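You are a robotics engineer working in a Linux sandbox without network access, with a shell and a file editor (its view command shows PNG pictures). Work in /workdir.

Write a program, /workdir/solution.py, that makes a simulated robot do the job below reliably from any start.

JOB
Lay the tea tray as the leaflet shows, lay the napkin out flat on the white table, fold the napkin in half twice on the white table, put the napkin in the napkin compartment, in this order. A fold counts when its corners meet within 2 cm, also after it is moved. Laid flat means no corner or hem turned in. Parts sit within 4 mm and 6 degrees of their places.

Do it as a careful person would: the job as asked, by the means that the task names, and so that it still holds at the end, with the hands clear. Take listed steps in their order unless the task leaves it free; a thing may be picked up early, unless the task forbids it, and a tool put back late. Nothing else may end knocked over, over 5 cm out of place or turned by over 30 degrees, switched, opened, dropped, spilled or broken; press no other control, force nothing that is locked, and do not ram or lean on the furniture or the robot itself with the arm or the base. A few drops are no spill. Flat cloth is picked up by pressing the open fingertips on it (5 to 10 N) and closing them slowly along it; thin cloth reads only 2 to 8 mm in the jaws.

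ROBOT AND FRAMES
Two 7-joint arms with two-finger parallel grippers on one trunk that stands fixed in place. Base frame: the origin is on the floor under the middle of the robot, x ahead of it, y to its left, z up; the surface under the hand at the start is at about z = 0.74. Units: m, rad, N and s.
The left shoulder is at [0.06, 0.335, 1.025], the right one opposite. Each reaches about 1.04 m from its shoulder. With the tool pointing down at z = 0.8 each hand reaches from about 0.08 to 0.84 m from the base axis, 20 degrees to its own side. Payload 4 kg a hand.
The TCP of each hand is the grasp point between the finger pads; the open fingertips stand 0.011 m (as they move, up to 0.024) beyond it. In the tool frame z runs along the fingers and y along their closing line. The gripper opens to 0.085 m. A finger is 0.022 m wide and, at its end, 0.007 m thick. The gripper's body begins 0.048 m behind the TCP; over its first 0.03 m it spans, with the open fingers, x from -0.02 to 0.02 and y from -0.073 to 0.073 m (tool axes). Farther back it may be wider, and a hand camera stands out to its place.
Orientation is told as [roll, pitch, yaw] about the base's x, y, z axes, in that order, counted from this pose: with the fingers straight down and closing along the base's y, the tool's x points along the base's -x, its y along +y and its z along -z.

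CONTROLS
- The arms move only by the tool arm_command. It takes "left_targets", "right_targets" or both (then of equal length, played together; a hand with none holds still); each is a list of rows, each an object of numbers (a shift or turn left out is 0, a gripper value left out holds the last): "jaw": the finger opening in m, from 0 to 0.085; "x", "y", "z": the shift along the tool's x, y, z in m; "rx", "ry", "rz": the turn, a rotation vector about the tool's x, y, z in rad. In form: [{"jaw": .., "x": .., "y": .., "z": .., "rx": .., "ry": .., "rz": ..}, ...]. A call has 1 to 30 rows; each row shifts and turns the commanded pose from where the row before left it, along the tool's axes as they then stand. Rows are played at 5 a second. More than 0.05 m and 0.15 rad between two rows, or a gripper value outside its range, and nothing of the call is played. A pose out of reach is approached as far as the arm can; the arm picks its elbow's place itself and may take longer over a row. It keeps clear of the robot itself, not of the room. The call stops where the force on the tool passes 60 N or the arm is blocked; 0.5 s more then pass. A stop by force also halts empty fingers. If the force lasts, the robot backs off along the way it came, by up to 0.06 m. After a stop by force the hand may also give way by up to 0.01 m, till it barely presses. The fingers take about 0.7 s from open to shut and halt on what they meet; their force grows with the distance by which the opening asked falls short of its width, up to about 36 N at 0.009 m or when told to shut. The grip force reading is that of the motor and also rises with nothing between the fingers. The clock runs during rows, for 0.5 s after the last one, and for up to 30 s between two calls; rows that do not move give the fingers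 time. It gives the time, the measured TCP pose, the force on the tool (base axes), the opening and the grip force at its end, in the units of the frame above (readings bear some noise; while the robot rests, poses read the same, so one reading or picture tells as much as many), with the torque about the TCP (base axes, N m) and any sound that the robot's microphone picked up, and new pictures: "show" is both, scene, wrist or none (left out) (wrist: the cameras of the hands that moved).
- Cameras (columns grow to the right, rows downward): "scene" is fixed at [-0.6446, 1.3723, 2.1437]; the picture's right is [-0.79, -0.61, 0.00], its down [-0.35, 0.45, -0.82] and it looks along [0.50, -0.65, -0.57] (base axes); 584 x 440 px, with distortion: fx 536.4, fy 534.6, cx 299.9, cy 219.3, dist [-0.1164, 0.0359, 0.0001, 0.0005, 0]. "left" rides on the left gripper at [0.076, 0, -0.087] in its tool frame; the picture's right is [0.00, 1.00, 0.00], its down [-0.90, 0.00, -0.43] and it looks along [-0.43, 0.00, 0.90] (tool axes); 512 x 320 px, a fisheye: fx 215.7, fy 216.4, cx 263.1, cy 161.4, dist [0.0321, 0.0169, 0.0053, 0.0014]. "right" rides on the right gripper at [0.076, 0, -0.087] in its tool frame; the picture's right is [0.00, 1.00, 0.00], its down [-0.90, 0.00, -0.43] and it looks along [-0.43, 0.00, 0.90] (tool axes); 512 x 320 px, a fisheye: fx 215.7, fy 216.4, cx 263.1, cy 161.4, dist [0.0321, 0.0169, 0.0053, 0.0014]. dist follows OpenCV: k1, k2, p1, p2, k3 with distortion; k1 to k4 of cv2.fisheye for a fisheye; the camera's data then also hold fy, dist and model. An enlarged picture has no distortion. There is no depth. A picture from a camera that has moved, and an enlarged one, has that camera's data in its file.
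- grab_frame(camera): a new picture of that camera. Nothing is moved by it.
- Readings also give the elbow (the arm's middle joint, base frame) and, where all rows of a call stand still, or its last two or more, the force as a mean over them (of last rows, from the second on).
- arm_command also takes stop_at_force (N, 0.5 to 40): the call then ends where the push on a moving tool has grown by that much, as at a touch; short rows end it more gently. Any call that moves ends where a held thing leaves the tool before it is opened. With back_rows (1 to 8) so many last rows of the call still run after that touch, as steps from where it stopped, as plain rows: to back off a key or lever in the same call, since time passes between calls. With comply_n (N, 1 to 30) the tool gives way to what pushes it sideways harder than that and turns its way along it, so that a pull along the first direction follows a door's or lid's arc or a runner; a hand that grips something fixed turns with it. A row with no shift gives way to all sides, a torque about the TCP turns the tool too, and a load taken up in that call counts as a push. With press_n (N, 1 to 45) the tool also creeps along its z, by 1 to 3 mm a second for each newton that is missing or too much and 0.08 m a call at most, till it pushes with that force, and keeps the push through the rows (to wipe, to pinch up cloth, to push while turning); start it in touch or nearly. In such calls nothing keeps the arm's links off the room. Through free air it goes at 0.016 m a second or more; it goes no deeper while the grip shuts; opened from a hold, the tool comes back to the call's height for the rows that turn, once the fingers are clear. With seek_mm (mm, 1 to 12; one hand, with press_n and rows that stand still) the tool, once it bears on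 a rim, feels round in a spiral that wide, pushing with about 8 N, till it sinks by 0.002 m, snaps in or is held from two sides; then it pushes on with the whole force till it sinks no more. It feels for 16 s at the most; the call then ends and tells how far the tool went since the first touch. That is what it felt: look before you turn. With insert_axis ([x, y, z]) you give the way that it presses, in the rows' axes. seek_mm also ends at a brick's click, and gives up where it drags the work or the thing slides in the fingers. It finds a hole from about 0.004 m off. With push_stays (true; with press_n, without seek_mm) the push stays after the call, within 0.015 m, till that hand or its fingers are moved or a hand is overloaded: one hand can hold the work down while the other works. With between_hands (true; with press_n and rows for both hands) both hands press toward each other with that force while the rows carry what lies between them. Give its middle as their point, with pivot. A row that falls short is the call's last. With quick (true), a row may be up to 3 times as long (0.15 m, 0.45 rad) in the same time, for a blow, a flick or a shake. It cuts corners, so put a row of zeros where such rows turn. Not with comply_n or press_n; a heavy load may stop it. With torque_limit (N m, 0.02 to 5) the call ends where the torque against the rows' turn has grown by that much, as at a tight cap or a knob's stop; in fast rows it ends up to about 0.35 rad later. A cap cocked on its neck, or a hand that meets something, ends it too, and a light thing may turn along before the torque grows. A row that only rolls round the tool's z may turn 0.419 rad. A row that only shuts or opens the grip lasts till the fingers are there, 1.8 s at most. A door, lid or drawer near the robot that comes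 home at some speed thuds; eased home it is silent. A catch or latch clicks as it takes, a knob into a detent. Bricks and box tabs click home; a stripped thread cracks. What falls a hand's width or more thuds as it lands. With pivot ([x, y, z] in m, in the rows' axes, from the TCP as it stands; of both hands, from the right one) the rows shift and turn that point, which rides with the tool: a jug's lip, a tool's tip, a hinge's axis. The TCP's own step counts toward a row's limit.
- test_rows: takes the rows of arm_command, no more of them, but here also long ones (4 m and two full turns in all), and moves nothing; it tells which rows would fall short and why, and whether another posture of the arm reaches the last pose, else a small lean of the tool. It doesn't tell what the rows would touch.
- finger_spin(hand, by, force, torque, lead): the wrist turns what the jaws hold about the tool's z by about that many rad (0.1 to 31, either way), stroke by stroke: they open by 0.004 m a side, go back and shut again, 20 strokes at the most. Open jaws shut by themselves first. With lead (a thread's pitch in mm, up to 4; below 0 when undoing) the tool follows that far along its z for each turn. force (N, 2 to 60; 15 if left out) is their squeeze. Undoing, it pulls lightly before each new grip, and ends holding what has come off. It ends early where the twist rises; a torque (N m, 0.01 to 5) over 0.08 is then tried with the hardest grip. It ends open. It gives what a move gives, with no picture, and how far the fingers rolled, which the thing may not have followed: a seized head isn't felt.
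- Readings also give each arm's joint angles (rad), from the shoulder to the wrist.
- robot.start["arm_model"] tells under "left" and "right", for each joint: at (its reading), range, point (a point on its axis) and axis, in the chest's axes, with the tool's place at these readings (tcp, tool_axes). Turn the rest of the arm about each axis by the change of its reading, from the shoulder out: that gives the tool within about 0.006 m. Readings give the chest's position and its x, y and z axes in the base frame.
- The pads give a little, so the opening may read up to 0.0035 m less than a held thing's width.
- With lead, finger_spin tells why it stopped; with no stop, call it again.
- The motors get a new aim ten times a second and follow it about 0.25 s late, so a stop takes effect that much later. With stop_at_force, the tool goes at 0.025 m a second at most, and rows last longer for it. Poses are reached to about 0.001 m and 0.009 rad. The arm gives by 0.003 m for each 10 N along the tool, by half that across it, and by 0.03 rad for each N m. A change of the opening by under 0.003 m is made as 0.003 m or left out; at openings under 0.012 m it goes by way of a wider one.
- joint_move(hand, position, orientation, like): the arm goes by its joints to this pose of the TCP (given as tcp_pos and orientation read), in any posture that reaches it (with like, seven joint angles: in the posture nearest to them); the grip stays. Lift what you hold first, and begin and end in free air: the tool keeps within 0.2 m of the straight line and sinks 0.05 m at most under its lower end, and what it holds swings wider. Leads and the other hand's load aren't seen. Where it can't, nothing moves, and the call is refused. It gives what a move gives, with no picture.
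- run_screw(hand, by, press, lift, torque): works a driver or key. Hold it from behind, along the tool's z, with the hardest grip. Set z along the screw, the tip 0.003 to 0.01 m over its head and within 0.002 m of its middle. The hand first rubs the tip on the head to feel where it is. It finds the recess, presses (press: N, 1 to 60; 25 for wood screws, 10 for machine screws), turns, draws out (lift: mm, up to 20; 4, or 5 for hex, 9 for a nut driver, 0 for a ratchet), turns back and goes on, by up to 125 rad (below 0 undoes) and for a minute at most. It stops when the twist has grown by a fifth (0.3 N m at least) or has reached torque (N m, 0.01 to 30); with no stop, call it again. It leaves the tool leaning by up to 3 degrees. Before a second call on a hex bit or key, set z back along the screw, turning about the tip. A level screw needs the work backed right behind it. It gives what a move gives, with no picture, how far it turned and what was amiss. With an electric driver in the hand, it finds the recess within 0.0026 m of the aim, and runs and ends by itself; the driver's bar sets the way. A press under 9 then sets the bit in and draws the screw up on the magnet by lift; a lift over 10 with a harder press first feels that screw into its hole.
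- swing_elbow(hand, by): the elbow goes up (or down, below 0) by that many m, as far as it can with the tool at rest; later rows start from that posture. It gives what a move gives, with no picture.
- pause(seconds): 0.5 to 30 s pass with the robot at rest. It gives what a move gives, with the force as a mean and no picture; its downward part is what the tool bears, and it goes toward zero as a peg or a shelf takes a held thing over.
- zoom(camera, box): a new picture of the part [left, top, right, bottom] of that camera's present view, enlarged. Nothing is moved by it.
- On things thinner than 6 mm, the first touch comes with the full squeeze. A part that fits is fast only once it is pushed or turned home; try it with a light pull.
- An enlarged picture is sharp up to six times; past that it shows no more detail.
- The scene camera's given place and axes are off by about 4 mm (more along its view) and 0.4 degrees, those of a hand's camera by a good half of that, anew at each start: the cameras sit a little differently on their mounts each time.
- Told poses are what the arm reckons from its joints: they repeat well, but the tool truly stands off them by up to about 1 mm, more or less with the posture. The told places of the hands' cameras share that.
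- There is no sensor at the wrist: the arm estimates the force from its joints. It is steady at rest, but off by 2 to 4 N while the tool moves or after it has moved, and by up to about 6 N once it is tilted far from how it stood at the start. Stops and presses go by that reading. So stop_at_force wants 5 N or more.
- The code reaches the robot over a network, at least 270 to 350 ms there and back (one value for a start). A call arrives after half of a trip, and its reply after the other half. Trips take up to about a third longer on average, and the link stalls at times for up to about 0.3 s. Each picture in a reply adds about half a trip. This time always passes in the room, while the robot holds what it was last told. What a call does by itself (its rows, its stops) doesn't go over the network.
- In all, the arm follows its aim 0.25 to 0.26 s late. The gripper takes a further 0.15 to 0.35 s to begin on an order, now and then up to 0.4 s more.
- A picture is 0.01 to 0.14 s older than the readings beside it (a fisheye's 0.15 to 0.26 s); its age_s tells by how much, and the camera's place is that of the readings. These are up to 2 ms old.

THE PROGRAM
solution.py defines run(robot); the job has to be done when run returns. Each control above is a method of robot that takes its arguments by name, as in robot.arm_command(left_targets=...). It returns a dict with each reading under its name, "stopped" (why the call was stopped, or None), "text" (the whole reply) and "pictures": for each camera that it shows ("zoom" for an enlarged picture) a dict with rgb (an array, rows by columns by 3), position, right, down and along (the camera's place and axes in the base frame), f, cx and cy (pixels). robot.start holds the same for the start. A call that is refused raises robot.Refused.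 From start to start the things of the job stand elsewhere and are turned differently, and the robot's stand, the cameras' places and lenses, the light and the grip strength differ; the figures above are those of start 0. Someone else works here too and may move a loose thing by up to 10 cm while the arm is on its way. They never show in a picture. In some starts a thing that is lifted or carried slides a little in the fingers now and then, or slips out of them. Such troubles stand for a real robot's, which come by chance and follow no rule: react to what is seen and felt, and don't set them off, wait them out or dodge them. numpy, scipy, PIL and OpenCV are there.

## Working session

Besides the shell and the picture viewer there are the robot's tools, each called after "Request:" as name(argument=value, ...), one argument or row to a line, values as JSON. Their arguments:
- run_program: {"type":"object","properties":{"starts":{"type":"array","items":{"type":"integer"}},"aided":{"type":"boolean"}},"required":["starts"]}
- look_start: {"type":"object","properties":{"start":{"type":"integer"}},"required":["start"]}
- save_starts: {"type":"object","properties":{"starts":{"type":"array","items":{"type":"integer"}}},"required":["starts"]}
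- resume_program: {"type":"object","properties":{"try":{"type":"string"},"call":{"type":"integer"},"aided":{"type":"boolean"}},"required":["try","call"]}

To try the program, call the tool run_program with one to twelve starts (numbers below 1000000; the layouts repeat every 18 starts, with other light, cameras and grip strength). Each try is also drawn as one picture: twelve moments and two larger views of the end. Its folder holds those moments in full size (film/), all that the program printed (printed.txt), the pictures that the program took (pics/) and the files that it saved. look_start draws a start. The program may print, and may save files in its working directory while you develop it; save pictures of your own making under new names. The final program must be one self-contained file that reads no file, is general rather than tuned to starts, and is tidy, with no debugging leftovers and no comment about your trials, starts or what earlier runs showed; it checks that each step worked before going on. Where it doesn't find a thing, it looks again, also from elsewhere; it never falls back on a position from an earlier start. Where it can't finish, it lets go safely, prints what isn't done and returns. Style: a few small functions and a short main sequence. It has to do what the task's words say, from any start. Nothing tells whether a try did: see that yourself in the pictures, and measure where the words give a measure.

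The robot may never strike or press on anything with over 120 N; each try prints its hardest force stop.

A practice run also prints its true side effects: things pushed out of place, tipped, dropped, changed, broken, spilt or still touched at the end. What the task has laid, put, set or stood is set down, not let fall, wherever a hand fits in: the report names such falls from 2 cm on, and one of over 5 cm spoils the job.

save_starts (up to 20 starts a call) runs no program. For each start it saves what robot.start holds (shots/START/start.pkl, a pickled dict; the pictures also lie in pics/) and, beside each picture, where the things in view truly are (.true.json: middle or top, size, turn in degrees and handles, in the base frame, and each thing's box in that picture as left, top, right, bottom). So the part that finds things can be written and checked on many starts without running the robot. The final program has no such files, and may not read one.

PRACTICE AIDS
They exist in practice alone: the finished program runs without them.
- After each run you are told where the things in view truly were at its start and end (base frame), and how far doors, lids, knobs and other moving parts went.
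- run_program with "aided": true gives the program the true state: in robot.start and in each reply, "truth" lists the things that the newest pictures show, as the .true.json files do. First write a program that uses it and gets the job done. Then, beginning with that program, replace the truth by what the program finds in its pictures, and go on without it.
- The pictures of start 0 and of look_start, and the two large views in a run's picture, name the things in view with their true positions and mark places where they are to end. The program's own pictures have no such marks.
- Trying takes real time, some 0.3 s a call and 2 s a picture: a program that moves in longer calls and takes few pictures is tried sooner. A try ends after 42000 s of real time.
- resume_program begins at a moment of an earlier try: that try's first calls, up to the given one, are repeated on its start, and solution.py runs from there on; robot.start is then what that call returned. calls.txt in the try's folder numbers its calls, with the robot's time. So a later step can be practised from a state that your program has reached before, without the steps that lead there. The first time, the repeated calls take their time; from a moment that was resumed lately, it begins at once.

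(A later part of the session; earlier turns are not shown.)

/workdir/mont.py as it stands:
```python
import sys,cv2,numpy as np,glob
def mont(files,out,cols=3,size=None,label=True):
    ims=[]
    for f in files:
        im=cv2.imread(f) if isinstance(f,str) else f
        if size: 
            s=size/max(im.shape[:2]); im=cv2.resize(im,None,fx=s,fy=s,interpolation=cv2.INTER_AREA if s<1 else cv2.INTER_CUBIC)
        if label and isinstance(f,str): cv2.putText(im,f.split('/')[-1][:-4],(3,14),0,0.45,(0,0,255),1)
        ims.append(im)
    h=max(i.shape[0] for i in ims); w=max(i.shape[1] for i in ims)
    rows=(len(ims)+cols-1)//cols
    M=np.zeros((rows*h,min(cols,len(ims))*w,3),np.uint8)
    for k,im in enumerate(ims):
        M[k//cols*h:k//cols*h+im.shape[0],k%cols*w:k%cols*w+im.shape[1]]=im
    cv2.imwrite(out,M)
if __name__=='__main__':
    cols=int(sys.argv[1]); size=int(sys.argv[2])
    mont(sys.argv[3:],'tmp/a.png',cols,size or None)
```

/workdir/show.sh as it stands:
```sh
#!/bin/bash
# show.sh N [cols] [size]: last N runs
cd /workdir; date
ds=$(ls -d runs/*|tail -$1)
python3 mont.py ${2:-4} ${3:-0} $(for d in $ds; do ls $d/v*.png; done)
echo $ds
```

Request:
run_program(
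  starts=[14,9,1,0,13,16,8,12],
  aided=true,
)

```text
start 14: the program ran to its end; ended at 49 s after 12 calls; force stops 0; side effects: tt napkin on the floor; picture: runs/008_start14/film.png
truly, at the start (base frame, m): coaster middle [0.329, -0.363, 0.748], turned -114.0 degrees; teacup middle [0.715, -0.354, 0.773], turned -164.0 degrees; teacup cover middle [0.391, -0.474, 0.753], turned 169.0 degrees; sugar pot middle [0.52, -0.403, 0.761], turned 62.0 degrees; sugar pot lid middle [0.422, -0.603, 0.753], turned 0.0 degrees; creamer middle [0.501, -0.56, 0.766], turned 145.0 degrees; napkin middle [0.494, 0.122, 0.758], its own corners [[0.535, 0.169, 0.741], [0.501, 0.224, 0.741], [0.412, 0.097, 0.741], [0.596, 0.047, 0.741]], 26% lying open; white table top [0.595, 0.02, 0.74], turned 90.0 degrees; napkin compartment top [0.395, -0.18, 0.746], turned -90.0 degrees; tea tray middle [0.455, -0.18, 0.749], turned -90.0 degrees; leaflet middle [0.78, -0.065, 0.873], turned -99.0 degrees
truly, at the end (base frame, m): coaster middle [0.329, -0.363, 0.748], turned -114.0 degrees; teacup middle [0.715, -0.354, 0.773], turned -164.0 degrees; teacup cover middle [0.391, -0.474, 0.753], turned 169.0 degrees; sugar pot middle [0.52, -0.403, 0.761], turned 62.0 degrees; sugar pot lid middle [0.422, -0.603, 0.753], turned 0.0 degrees; creamer middle [0.501, -0.56, 0.766], turned 145.0 degrees; napkin middle [0.23, 0.249, 0.009], its own corners [[0.116, 0.222, 0.005], [0.123, 0.319, 0.013], [0.3, 0.244, 0.001], [0.306, 0.356, 0.001]], 35% lying open; white table top [0.595, 0.02, 0.74], turned 90.0 degrees; napkin compartment top [0.395, -0.18, 0.746], turned -90.0 degrees; tea tray middle [0.455, -0.18, 0.749], turned -90.0 degrees; leaflet middle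 [0.78, -0.065, 0.873], turned -99.0 degrees

start 9: the program ran to its end; ended at 37 s after 11 calls; force stops 0; side effects: none; picture: runs/008_start9/film.png
truly, at the start (base frame, m): coaster middle [0.509, -0.327, 0.748], turned -88.0 degrees; teacup middle [0.65, -0.315, 0.773], turned -100.0 degrees; teacup cover middle [0.425, -0.523, 0.753], turned -146.0 degrees; sugar pot middle [0.548, -0.449, 0.761], turned -147.0 degrees; sugar pot lid middle [0.751, -0.512, 0.753], turned 20.0 degrees; creamer middle [0.893, -0.309, 0.766], turned 158.0 degrees; napkin middle [0.536, 0.14, 0.758], its own corners [[0.586, 0.166, 0.741], [0.542, 0.241, 0.741], [0.456, 0.149, 0.741], [0.618, 0.098, 0.741]], 25% lying open; white table top [0.745, 0.07, 0.74], turned 90.0 degrees; napkin compartment top [0.545, -0.13, 0.746], turned -90.0 degrees; tea tray middle [0.605, -0.13, 0.749], turned -90.0 degrees
truly, at the end (base frame, m): coaster middle [0.509, -0.327, 0.748], turned -88.0 degrees; teacup middle [0.65, -0.315, 0.773], turned -100.0 degrees; teacup cover middle [0.425, -0.523, 0.753], turned -146.0 degrees; sugar pot middle [0.548, -0.449, 0.761], turned -147.0 degrees; sugar pot lid middle [0.751, -0.512, 0.753], turned 20.0 degrees; creamer middle [0.893, -0.309, 0.766], turned 158.0 degrees; napkin middle [0.418, 0.313, 0.754], its own corners [[0.416, 0.281, 0.741], [0.478, 0.343, 0.741], [0.469, 0.399, 0.741], [0.391, 0.384, 0.721]], 19% lying open; white table top [0.745, 0.07, 0.74], turned 90.0 degrees; napkin compartment top [0.545, -0.13, 0.746], turned -90.0 degrees; tea tray middle [0.605, -0.13, 0.749], turned -90.0 degrees; leaflet middle [0.92, -0.017, 0.873], turned -98.0 degrees

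start 1: the program ran to its end; ended at 38 s after 11 calls; force stops 0; side effects: tt napkin on the floor; picture: runs/008_start1/film.png
truly, at the start (base frame, m): coaster middle [0.567, -0.6, 0.748], turned -93.0 degrees; teacup middle [0.568, -0.435, 0.773], turned -3.0 degrees; teacup cover middle [0.773, -0.371, 0.753], turned 66.0 degrees; sugar pot middle [0.772, -0.468, 0.761], turned 69.0 degrees; sugar pot lid middle [0.459, -0.358, 0.753], turned 23.0 degrees; creamer middle [0.488, -0.433, 0.766], turned -80.0 degrees; napkin middle [0.568, 0.082, 0.759], its own corners [[0.606, 0.104, 0.741], [0.562, 0.174, 0.755], [0.485, 0.065, 0.741], [0.655, 0.054, 0.754]], 23% lying open; white table top [0.745, 0.02, 0.74], turned 90.0 degrees; napkin compartment top [0.545, -0.18, 0.746], turned -90.0 degrees; tea tray middle [0.605, -0.18, 0.749], turned -90.0 degrees
truly, at the end (base frame, m): coaster middle [0.567, -0.6, 0.748], turned -93.0 degrees; teacup middle [0.568, -0.435, 0.773], turned -3.0 degrees; teacup cover middle [0.773, -0.371, 0.753], turned 66.0 degrees; sugar pot middle [0.772, -0.468, 0.761], turned 69.0 degrees; sugar pot lid middle [0.459, -0.358, 0.753], turned 23.0 degrees; creamer middle [0.488, -0.433, 0.766], turned -80.0 degrees; napkin middle [0.299, 0.213, 0.008], its own corners [[0.148, 0.2, 0.002], [0.266, 0.333, 0.001], [0.407, 0.196, 0.001], [0.296, 0.303, 0.002]], 37% lying open; white table top [0.745, 0.02, 0.74], turned 90.0 degrees; napkin compartment top [0.545, -0.18, 0.746], turned -90.0 degrees; tea tray middle [0.605, -0.18, 0.749], turned -90.0 degrees

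start 0: the program ran to its end; ended at 30 s after 10 calls; force stops 0; side effects: none; picture: runs/008_start0/film.png
truly, at the start (base frame, m): coaster middle [0.31, -0.322, 0.748], turned 69.0 degrees; teacup middle [0.455, -0.35, 0.773], turned 64.0 degrees; teacup cover middle [0.455, -0.486, 0.753], turned 114.0 degrees; sugar pot middle [0.655, -0.3, 0.761], turned -74.0 degrees; sugar pot lid middle [0.302, -0.48, 0.753], turned 175.0 degrees; creamer middle [0.635, -0.384, 0.766], turned 82.0 degrees; napkin middle [0.447, 0.116, 0.761], its own corners [[0.492, 0.134, 0.741], [0.442, 0.212, 0.745], [0.367, 0.141, 0.741], [0.504, 0.073, 0.741]], 21% lying open; white table top [0.595, 0.07, 0.74], turned 90.0 degrees; napkin compartment top [0.395, -0.13, 0.746], turned -90.0 degrees; leaflet middle [0.773, 0.061, 0.873], turned -95.0 degrees; tea tray middle [0.455, -0.13, 0.749], turned -90.0 degrees
truly, at the end (base frame, m): coaster middle [0.31, -0.322, 0.748], turned 69.0 degrees; teacup middle [0.455, -0.35, 0.773], turned 64.0 degrees; teacup cover middle [0.455, -0.486, 0.753], turned 114.0 degrees; sugar pot middle [0.655, -0.3, 0.761], turned -74.0 degrees; sugar pot lid middle [0.302, -0.48, 0.753], turned 175.0 degrees; creamer middle [0.635, -0.384, 0.766], turned 82.0 degrees; napkin middle [0.447, 0.116, 0.76], its own corners [[0.492, 0.134, 0.741], [0.442, 0.212, 0.745], [0.367, 0.141, 0.741], [0.504, 0.072, 0.741]], 21% lying open; white table top [0.595, 0.07, 0.74], turned 90.0 degrees; napkin compartment top [0.395, -0.13, 0.746], turned -90.0 degrees; tea tray middle [0.455, -0.13, 0.749], turned -90.0 degrees; leaflet middle [0.773, 0.061, 0.873], turned -95.0 degrees

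start 13: the program ran to its end; ended at 48 s after 11 calls; force stops 0; side effects: none; picture: runs/008_start13/film.png
truly, at the start (base frame, m): coaster middle [0.37, -0.367, 0.748], turned -103.0 degrees; teacup middle [0.59, -0.363, 0.773], turned -107.0 degrees; teacup cover middle [0.468, -0.38, 0.753], turned -158.0 degrees; sugar pot middle [0.804, -0.391, 0.761], turned 26.0 degrees; sugar pot lid middle [0.599, -0.563, 0.753], turned 101.0 degrees; creamer middle [0.559, -0.442, 0.766], turned 77.0 degrees; napkin middle [0.513, 0.093, 0.756], its own corners [[0.533, 0.144, 0.741], [0.454, 0.172, 0.741], [0.468, 0.025, 0.742], [0.596, 0.11, 0.752]], 22% lying open; white table top [0.695, 0.02, 0.74], turned 90.0 degrees; napkin compartment top [0.495, -0.18, 0.746], turned -90.0 degrees; tea tray middle [0.555, -0.18, 0.749], turned -90.0 degrees
truly, at the end (base frame, m): coaster middle [0.37, -0.367, 0.748], turned -103.0 degrees; teacup middle [0.59, -0.363, 0.773], turned -107.0 degrees; teacup cover middle [0.468, -0.38, 0.753], turned -158.0 degrees; sugar pot middle [0.804, -0.391, 0.761], turned 26.0 degrees; sugar pot lid middle [0.599, -0.563, 0.753], turned 101.0 degrees; creamer middle [0.559, -0.442, 0.766], turned 77.0 degrees; napkin middle [0.359, 0.28, 0.743], its own corners [[0.36, 0.32, 0.745], [0.401, 0.346, 0.741], [0.373, 0.247, 0.746], [0.372, 0.264, 0.743]], 19% lying open; white table top [0.695, 0.02, 0.74], turned 90.0 degrees; napkin compartment top [0.495, -0.18, 0.746], turned -90.0 degrees; tea tray middle [0.555, -0.18, 0.749], turned -90.0 degrees; leaflet middle [0.868, -0.048, 0.873], turned -85.0 degrees

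start 16: the program ran to its end; ended at 44 s after 11 calls; force stops 0; side effects: none; picture: runs/008_start16/film.png
truly, at the start (base frame, m): coaster middle [0.471, -0.326, 0.748], turned 103.0 degrees; teacup middle [0.582, -0.317, 0.773], turned 12.0 degrees; teacup cover middle [0.507, -0.417, 0.753], turned 174.0 degrees; sugar pot middle [0.663, -0.356, 0.761], turned -98.0 degrees; sugar pot lid middle [0.595, -0.467, 0.753], turned -114.0 degrees; creamer middle [0.78, -0.431, 0.766], turned -38.0 degrees; napkin middle [0.634, 0.155, 0.755], its own corners [[0.666, 0.203, 0.741], [0.605, 0.235, 0.749], [0.527, 0.135, 0.747], [0.718, 0.156, 0.762]], 25% lying open; white table top [0.745, 0.07, 0.74], turned 90.0 degrees; napkin compartment top [0.545, -0.13, 0.746], turned -90.0 degrees; tea tray middle [0.605, -0.13, 0.749], turned -90.0 degrees
truly, at the end (base frame, m): coaster middle [0.471, -0.326, 0.748], turned 103.0 degrees; teacup middle [0.582, -0.317, 0.773], turned 12.0 degrees; teacup cover middle [0.507, -0.417, 0.753], turned 174.0 degrees; sugar pot middle [0.663, -0.356, 0.761], turned -98.0 degrees; sugar pot lid middle [0.595, -0.467, 0.753], turned -114.0 degrees; creamer middle [0.78, -0.431, 0.766], turned -38.0 degrees; napkin middle [0.513, 0.243, 0.764], its own corners [[0.467, 0.261, 0.741], [0.563, 0.307, 0.741], [0.415, 0.267, 0.743], [0.607, 0.206, 0.741]], 22% lying open; white table top [0.745, 0.07, 0.74], turned 90.0 degrees; napkin compartment top [0.545, -0.13, 0.746], turned -90.0 degrees; tea tray middle [0.605, -0.13, 0.749], turned -90.0 degrees; leaflet middle [0.94, 0.004, 0.873], turned -96.0 degrees

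start 8: the program ran to its end; ended at 51 s after 10 calls; force stops 0; side effects: none; picture: runs/008_start8/film.png
truly, at the start (base frame, m): coaster middle [0.485, -0.452, 0.748], turned 29.0 degrees; teacup middle [0.852, -0.365, 0.773], turned 41.0 degrees; teacup cover middle [0.387, -0.534, 0.753], turned 77.0 degrees; sugar pot middle [0.731, -0.432, 0.761], turned -66.0 degrees; sugar pot lid middle [0.604, -0.47, 0.753], turned -89.0 degrees; creamer middle [0.636, -0.566, 0.766], turned -174.0 degrees; napkin middle [0.542, 0.113, 0.763], its own corners [[0.588, 0.136, 0.741], [0.51, 0.189, 0.741], [0.485, 0.142, 0.748], [0.609, 0.034, 0.741]], 19% lying open; white table top [0.695, -0.03, 0.74], turned 90.0 degrees; napkin compartment top [0.495, -0.23, 0.746], turned -90.0 degrees; leaflet middle [0.857, -0.049, 0.873], turned -93.0 degrees; tea tray middle [0.555, -0.23, 0.749], turned -90.0 degrees
truly, at the end (base frame, m): coaster middle [0.485, -0.452, 0.748], turned 29.0 degrees; teacup middle [0.852, -0.365, 0.773], turned 41.0 degrees; teacup cover middle [0.387, -0.534, 0.753], turned 77.0 degrees; sugar pot middle [0.731, -0.432, 0.761], turned -66.0 degrees; sugar pot lid middle [0.604, -0.47, 0.753], turned -89.0 degrees; creamer middle [0.636, -0.566, 0.766], turned -174.0 degrees; napkin middle [0.542, 0.113, 0.755], its own corners [[0.591, 0.135, 0.741], [0.514, 0.188, 0.741], [0.466, 0.129, 0.744], [0.597, 0.025, 0.746]], 20% lying open; white table top [0.695, -0.03, 0.74], turned 90.0 degrees; napkin compartment top [0.495, -0.23, 0.746], turned -90.0 degrees; tea tray middle [0.555, -0.23, 0.749], turned -90.0 degrees; leaflet middle [0.857, -0.049, 0.873], turned -93.0 degrees

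start 12: the program ran to its end; ended at 51 s after 12 calls; force stops 0; side effects: none; picture: runs/008_start12/film.png
truly, at the start (base frame, m): coaster middle [0.543, -0.565, 0.748], turned -109.0 degrees; teacup middle [0.568, -0.47, 0.773], turned 114.0 degrees; teacup cover middle [0.372, -0.51, 0.753], turned 176.0 degrees; sugar pot middle [0.716, -0.43, 0.761], turned 135.0 degrees; sugar pot lid middle [0.648, -0.561, 0.753], turned 82.0 degrees; creamer middle [0.4, -0.396, 0.766], turned -74.0 degrees; napkin middle [0.49, 0.098, 0.764], its own corners [[0.541, 0.122, 0.741], [0.493, 0.183, 0.76], [0.429, 0.166, 0.743], [0.544, 0.082, 0.757]], 21% lying open; white table top [0.645, -0.03, 0.74], turned 90.0 degrees; napkin compartment top [0.445, -0.23, 0.746], turned -90.0 degrees; tea tray middle [0.505, -0.23, 0.749], turned -90.0 degrees; leaflet middle [0.842, -0.164, 0.873], turned -93.0 degrees
truly, at the end (base frame, m): coaster middle [0.543, -0.565, 0.748], turned -109.0 degrees; teacup middle [0.568, -0.47, 0.773], turned 114.0 degrees; teacup cover middle [0.372, -0.51, 0.753], turned 176.0 degrees; sugar pot middle [0.716, -0.43, 0.761], turned 135.0 degrees; sugar pot lid middle [0.648, -0.561, 0.753], turned 82.0 degrees; creamer middle [0.4, -0.396, 0.766], turned -74.0 degrees; napkin middle [0.503, 0.082, 0.741], its own corners [[0.372, -0.059, 0.741], [0.366, 0.215, 0.741], [0.639, 0.219, 0.741], [0.644, -0.05, 0.741]], 98% lying open; white table top [0.645, -0.03, 0.74], turned 90.0 degrees; napkin compartment top [0.445, -0.23, 0.746], turned -90.0 degrees; tea tray middle [0.505, -0.23, 0.749], turned -90.0 degrees
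```

```bash
cd /workdir; ./show.sh 8 4 480; for d in $(ls -d runs/*|tail -8); do echo $d; grep -vE "^pair|^\[" $d/log.txt | sed -E 's/ F \[[^]]*\]//g' | cut -c1-200; done
```

```text
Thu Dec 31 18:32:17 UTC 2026
runs/008_start0 runs/008_start1 runs/008_start12 runs/008_start13 runs/008_start14 runs/008_start16 runs/008_start8 runs/008_start9
runs/008_start0
settled t 8.1 real 12 | l jaw 0.0851 p [0.4098, 0.3004, 1.0996] yaw 90 tilt [0. 0.] | r jaw 0.0851 p [0.4102, -0.3002, 1.0999] yaw -90 tilt [-0. -0.]
  VIEW 0 heap [[0.492, 0.134, 0.741], [0.442, 0.212, 0.745], [0.367, 0.141, 0.741], [0.504, 0.073, 0.741]] 0.21 top 0.804
  choose cost 0.53 gap 0.039
  SHORT left 0.0596 [-0.29, 1.115, -1.501, 2.532, 1.899, 1.267, -1.857] ['left hand out of reach, approached as far as the arm can: row 8 (row 8: joint 4 at its end (1 is at the shoulder); short by 0.
  SHORT right 0.0502 [0.792, 0.848, 0.105, 1.323, -0.098, 0.974, -0.035] ['left hand out of reach, approached as far as the arm can: row 8 (row 8: joint 4 at its end (1 is at the shoulder); short by 0
pinched None t 23.6 real 41 | l jaw 0.0 p [0.3852, 0.133, 0.8222] yaw 150 tilt [ 26. -15.] | r jaw 0.0 p [0.4849, 0.0582, 0.8076] yaw -144 tilt [-0.  0.]
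  VIEW 1 flat [[0.492, 0.134, 0.741], [0.442, 0.212, 0.745], [0.367, 0.141, 0.741], [0.504, 0.072, 0.741]] 0.21 top 0.803
end t 29.1 real 56 | l jaw 0.0851 p [0.4453, 0.2207, 1.0203] yaw 90 tilt [ -0. -12.] | r jaw 0.0301 p [0.4093, -0.1806, 1.0003] yaw -90 tilt [0. 0.]
runs/008_start1
settled t 8.0 real 12 | l jaw 0.0853 p [0.4098, 0.3003, 1.0999] yaw 90 tilt [0. 0.] | r jaw 0.0853 p [0.4098, -0.3003, 1.1001] yaw -90 tilt [-0. -0.]
  VIEW 0 heap [[0.606, 0.104, 0.741], [0.562, 0.174, 0.755], [0.485, 0.065, 0.741], [0.655, 0.054, 0.754]] 0.23 top 0.799
  choose cost 0.41 gap 0.036
pinched None t 26.4 real 106 | l jaw 0.002 p [0.5061, 0.0628, 0.7678] yaw 183 tilt [20.  1.] | r jaw 0.0024 p [0.6473, 0.0327, 0.7657] yaw -116 tilt [0. 0.]
STOPPED stopped in row 21 (right hand): the held thing left the tool; the commanded pose is now the measured one
hung2 t 31.5 real 147 | l jaw 0.002 p [0.4296, 0.2654, 1.047] yaw 45 tilt [-0.  0.] | r jaw 0.0 p [0.4308, 0.0214, 1.0477] yaw -225 tilt [-0. -0.]
laid2 t 31.5 real 147 | l jaw 0.002 p [0.4296, 0.2654, 1.047] yaw 45 tilt [-0.  0.] | r jaw 0.0 p [0.4308, 0.0214, 1.0477] yaw -225 tilt [-0. -0.]
  VIEW 1 flat [[0.148, 0.2, 0.002], [0.266, 0.333, 0.001], [0.407, 0.196, 0.001], [0.296, 0.303, 0.002]] 0.37 top 0.03
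end t 37.8 real 168 | l jaw 0.0853 p [0.5946, 0.1696, 1.0191] yaw 90 tilt [ -0. -11.] | r jaw 0.03 p [0.4101, -0.2299, 0.9998] yaw -90 tilt [-0.  0.]
runs/008_start12
settled t 9.9 real 15 | l jaw 0.0852 p [0.4099, 0.2997, 1.1001] yaw 90 tilt [-0. -0.] | r jaw 0.0852 p [0.4098, -0.2999, 1.1001] yaw -90 tilt [-0. -0.]
  VIEW 0 heap [[0.541, 0.122, 0.741], [0.493, 0.183, 0.76], [0.429, 0.166, 0.743], [0.544, 0.082, 0.757]] 0.21 top 0.815
  choose cost 0.50 gap 0.038
pinched None t 35.5 real 150 | l jaw 0.0016 p [0.4307, 0.1437, 0.7657] yaw 268 tilt [ 0. -0.] | r jaw 0.0032 p [0.5272, 0.0903, 0.7673] yaw -200 tilt [-18.   8.]
hung2 t 38.5 real 176 | l jaw 0.0016 p [0.3296, 0.212, 1.0485] yaw 225 tilt [-0. -0.] | r jaw 0.0019 p [0.33, -0.0283, 1.0476] yaw -225 tilt [-0.  0.]
laid2 t 41.7 real 197 | l jaw 0.0016 p [0.6228, 0.2119, 0.772] yaw 225 tilt [-0. -0.] | r jaw 0.0019 p [0.6235, -0.029, 0.7746] yaw -225 tilt [ 0. -0.]
  VIEW 1 flat [[0.372, -0.059, 0.741], [0.366, 0.215, 0.741], [0.639, 0.219, 0.741], [0.644, -0.05, 0.741]] 0.98 top 0.748
end t 50.0 real 223 | l jaw 0.0852 p [0.4937, 0.1213, 1.0205] yaw 90 tilt [  0. -11.] | r jaw 0.0295 p [0.4105, -0.281, 0.999] yaw -90 tilt [ 0. -0.]
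runs/008_start13
settled t 16.6 real 25 | l jaw 0.0852 p [0.41, 0.3001, 1.1006] yaw 90 tilt [-0.  0.] | r jaw 0.0852 p [0.4103, -0.3003, 1.1004] yaw -90 tilt [0. 0.]
  VIEW 0 heap [[0.533, 0.144, 0.741], [0.454, 0.172, 0.741], [0.468, 0.025, 0.742], [0.596, 0.11, 0.752]] 0.22 top 0.808
  choose cost 0.57 gap 0.036
pinched None t 35.7 real 101 | l jaw 0.0036 p [0.4683, 0.1572, 0.7677] yaw 315 tilt [ 18. -18.] | r jaw 0.0028 p [0.4883, 0.04, 0.7653] yaw -145 tilt [ 0. -0.]
STOPPED stopped in row 16 (right hand): the held thing left the tool; the commanded pose is now the measured one
hung2 t 40.3 real 151 | l jaw 0.0024 p [0.3805, 0.2649, 1.0457] yaw 225 tilt [-0.  0.] | r jaw 0.0 p [0.3815, 0.0206, 1.0489] yaw -45 tilt [-0. -0.]
laid2 t 40.3 real 151 | l jaw 0.0024 p [0.3805, 0.2649, 1.0457] yaw 225 tilt [-0.  0.] | r jaw 0.0 p [0.3815, 0.0206, 1.0489] yaw -45 tilt [-0. -0.]
  VIEW 1 flat [[0.36, 0.32, 0.745], [0.401, 0.346, 0.741], [0.373, 0.247, 0.746], [0.372, 0.264, 0.743]] 0.19 top 0.787
end t 46.7 real 171 | l jaw 0.0852 p [0.5457, 0.1699, 1.0192] yaw 90 tilt [ -0. -11.] | r jaw 0.03 p [0.4102, -0.2303, 1.0003] yaw -90 tilt [-0.  0.]
runs/008_start14
settled t 15.4 real 23 | l jaw 0.0851 p [0.41, 0.3005, 1.1005] yaw 90 tilt [ 0. -0.] | r jaw 0.0851 p [0.4097, -0.3006, 1.0996] yaw -90 tilt [-0.  0.]
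  VIEW 0 heap [[0.535, 0.169, 0.741], [0.501, 0.224, 0.741], [0.412, 0.097, 0.741], [0.596, 0.047, 0.741]] 0.26 top 0.808
  choose cost 0.38 gap 0.038
pinched None t 35.8 real 115 | l jaw 0.0019 p [0.4925, 0.2051, 0.7669] yaw 247 tilt [ -6. -14.] | r jaw 0.0024 p [0.4374, 0.0934, 0.7654] yaw -191 tilt [ 0. -0.]
hung2 t 41.2 real 170 | l jaw 0.0019 p [0.2787, 0.2651, 1.0478] yaw 225 tilt [ 0. -0.] | r jaw 0.0003 p [0.2804, 0.0191, 1.0481] yaw -45 tilt [-0.  0.]
STOPPED stopped in row 1 (right hand): the held thing left the tool; the commanded pose is now the measured one
laid2 t 42.1 real 180 | l jaw 0.0019 p [0.2799, 0.265, 1.0365] yaw 225 tilt [-0.  0.] | r jaw 0.0003 p [0.2803, 0.0195, 1.0366] yaw -45 tilt [-0.  0.]
  VIEW 1 flat [[0.116, 0.222, 0.005], [0.123, 0.319, 0.013], [0.3, 0.244, 0.001], [0.306, 0.356, 0.001]] 0.35 top 0.051
end t 48.6 real 217 | l jaw 0.0851 p [0.4456, 0.1706, 1.019] yaw 90 tilt [ -0. -11.] | r jaw 0.0304 p [0.4102, -0.2301, 0.9998] yaw -90 tilt [-0. -0.]
runs/008_start16
settled t 16.5 real 22 | l jaw 0.0851 p [0.4103, 0.2998, 1.1002] yaw 90 tilt [-0.  0.] | r jaw 0.0851 p [0.4102, -0.3, 1.0995] yaw -90 tilt [-0.  0.]
  VIEW 0 heap [[0.666, 0.203, 0.741], [0.605, 0.235, 0.749], [0.527, 0.135, 0.747], [0.718, 0.156, 0.762]] 0.25 top 0.791
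  choose cost 0.79 gap 0.035
pinched None t 35.3 real 135 | l jaw 0.0025 p [0.6134, 0.2131, 0.7677] yaw 111 tilt [0. 0.] | r jaw 0.002 p [0.5407, 0.1376, 0.7651] yaw -169 tilt [40.  8.]
STOPPED stopped in row 13 (right hand): the held thing left the tool; the commanded pose is now the measured one
hung2 t 38.6 real 166 | l jaw 0.002 p [0.5159, 0.2686, 0.9709] yaw 76 tilt [-0.  0.] | r jaw 0.0 p [0.4817, 0.1014, 0.9677] yaw -103 tilt [18.  4.]
laid2 t 38.6 real 166 | l jaw 0.002 p [0.5159, 0.2686, 0.9709] yaw 76 tilt [-0.  0.] | r jaw 0.0 p [0.4817, 0.1014, 0.9677] yaw -103 tilt [18.  4.]
  VIEW 1 flat [[0.467, 0.261, 0.741], [0.563, 0.307, 0.741], [0.415, 0.267, 0.743], [0.607, 0.206, 0.741]] 0.22 top 0.824
end t 42.9 real 181 | l jaw 0.0851 p [0.5951, 0.2195, 1.0197] yaw 90 tilt [ -0. -11.] | r jaw 0.03 p [0.4097, -0.1798, 0.9994] yaw -90 tilt [-0.  0.]
runs/008_start8
settled t 14.7 real 22 | l jaw 0.0853 p [0.4101, 0.3003, 1.0996] yaw 90 tilt [-0.  0.] | r jaw 0.0853 p [0.4093, -0.3001, 1.0996] yaw -90 tilt [0. 0.]
  VIEW 0 heap [[0.588, 0.136, 0.741], [0.51, 0.189, 0.741], [0.485, 0.142, 0.748], [0.609, 0.034, 0.741]] 0.19 top 0.82
  choose cost 0.73 gap 0.035
pinched None t 41.2 real 169 | l jaw 0.0032 p [0.5132, 0.1279, 0.7667] yaw 323 tilt [0. 0.] | r jaw 0.0 p [0.5978, 0.0475, 0.7674] yaw -229 tilt [-20.  23.]
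  SHORT right 0.0086 [0.45, 1.18, 0.208, 0.709, -0.674, 1.497, -1.073] []
  VIEW 1 flat [[0.591, 0.135, 0.741], [0.514, 0.188, 0.741], [0.466, 0.129, 0.744], [0.597, 0.025, 0.746]] 0.2 top 0.792
end t 50.5 real 201 | l jaw 0.0848 p [0.5473, 0.1209, 1.0192] yaw 90 tilt [ -0. -11.] | r jaw 0.03 p [0.4114, -0.2809, 1.001] yaw -90 tilt [-0.  0.]
runs/008_start9
settled t 9.0 real 15 | l jaw 0.0853 p [0.4099, 0.3003, 1.1002] yaw 90 tilt [0. 0.] | r jaw 0.0853 p [0.4097, -0.3002, 1.0998] yaw -90 tilt [-0.  0.]
  VIEW 0 heap [[0.586, 0.166, 0.741], [0.542, 0.241, 0.741], [0.456, 0.149, 0.741], [0.618, 0.098, 0.741]] 0.25 top 0.807
  choose cost 0.45 gap 0.043
pinched None t 25.2 real 95 | l jaw 0.002 p [0.4751, 0.1425, 0.7675] yaw 153 tilt [ 22. -11.] | r jaw 0.0017 p [0.6026, 0.083, 0.7657] yaw -133 tilt [-0.  0.]
STOPPED stopped in row 17 (right hand): the held thing left the tool; the commanded pose is now the measured one
hung2 t 29.7 real 128 | l jaw 0.002 p [0.4307, 0.3152, 1.0469] yaw 45 tilt [-0.  0.] | r jaw 0.0 p [0.4284, 0.07, 1.043] yaw -225 tilt [-0. -0.]
laid2 t 29.7 real 128 | l jaw 0.002 p [0.4307, 0.3152, 1.0469] yaw 45 tilt [-0.  0.] | r jaw 0.0 p [0.4284, 0.07, 1.043] yaw -225 tilt [-0. -0.]
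  VIEW 1 flat [[0.416, 0.281, 0.741], [0.478, 0.343, 0.741], [0.469, 0.399, 0.741], [0.391, 0.384, 0.721]] 0.19 top 0.793
end t 36.1 real 146 | l jaw 0.0853 p [0.5951, 0.2192, 1.0195] yaw 90 tilt [  0. -12.] | r jaw 0.0299 p [0.4098, -0.1804, 1.0005] yaw -90 tilt [-0.  0.]
```

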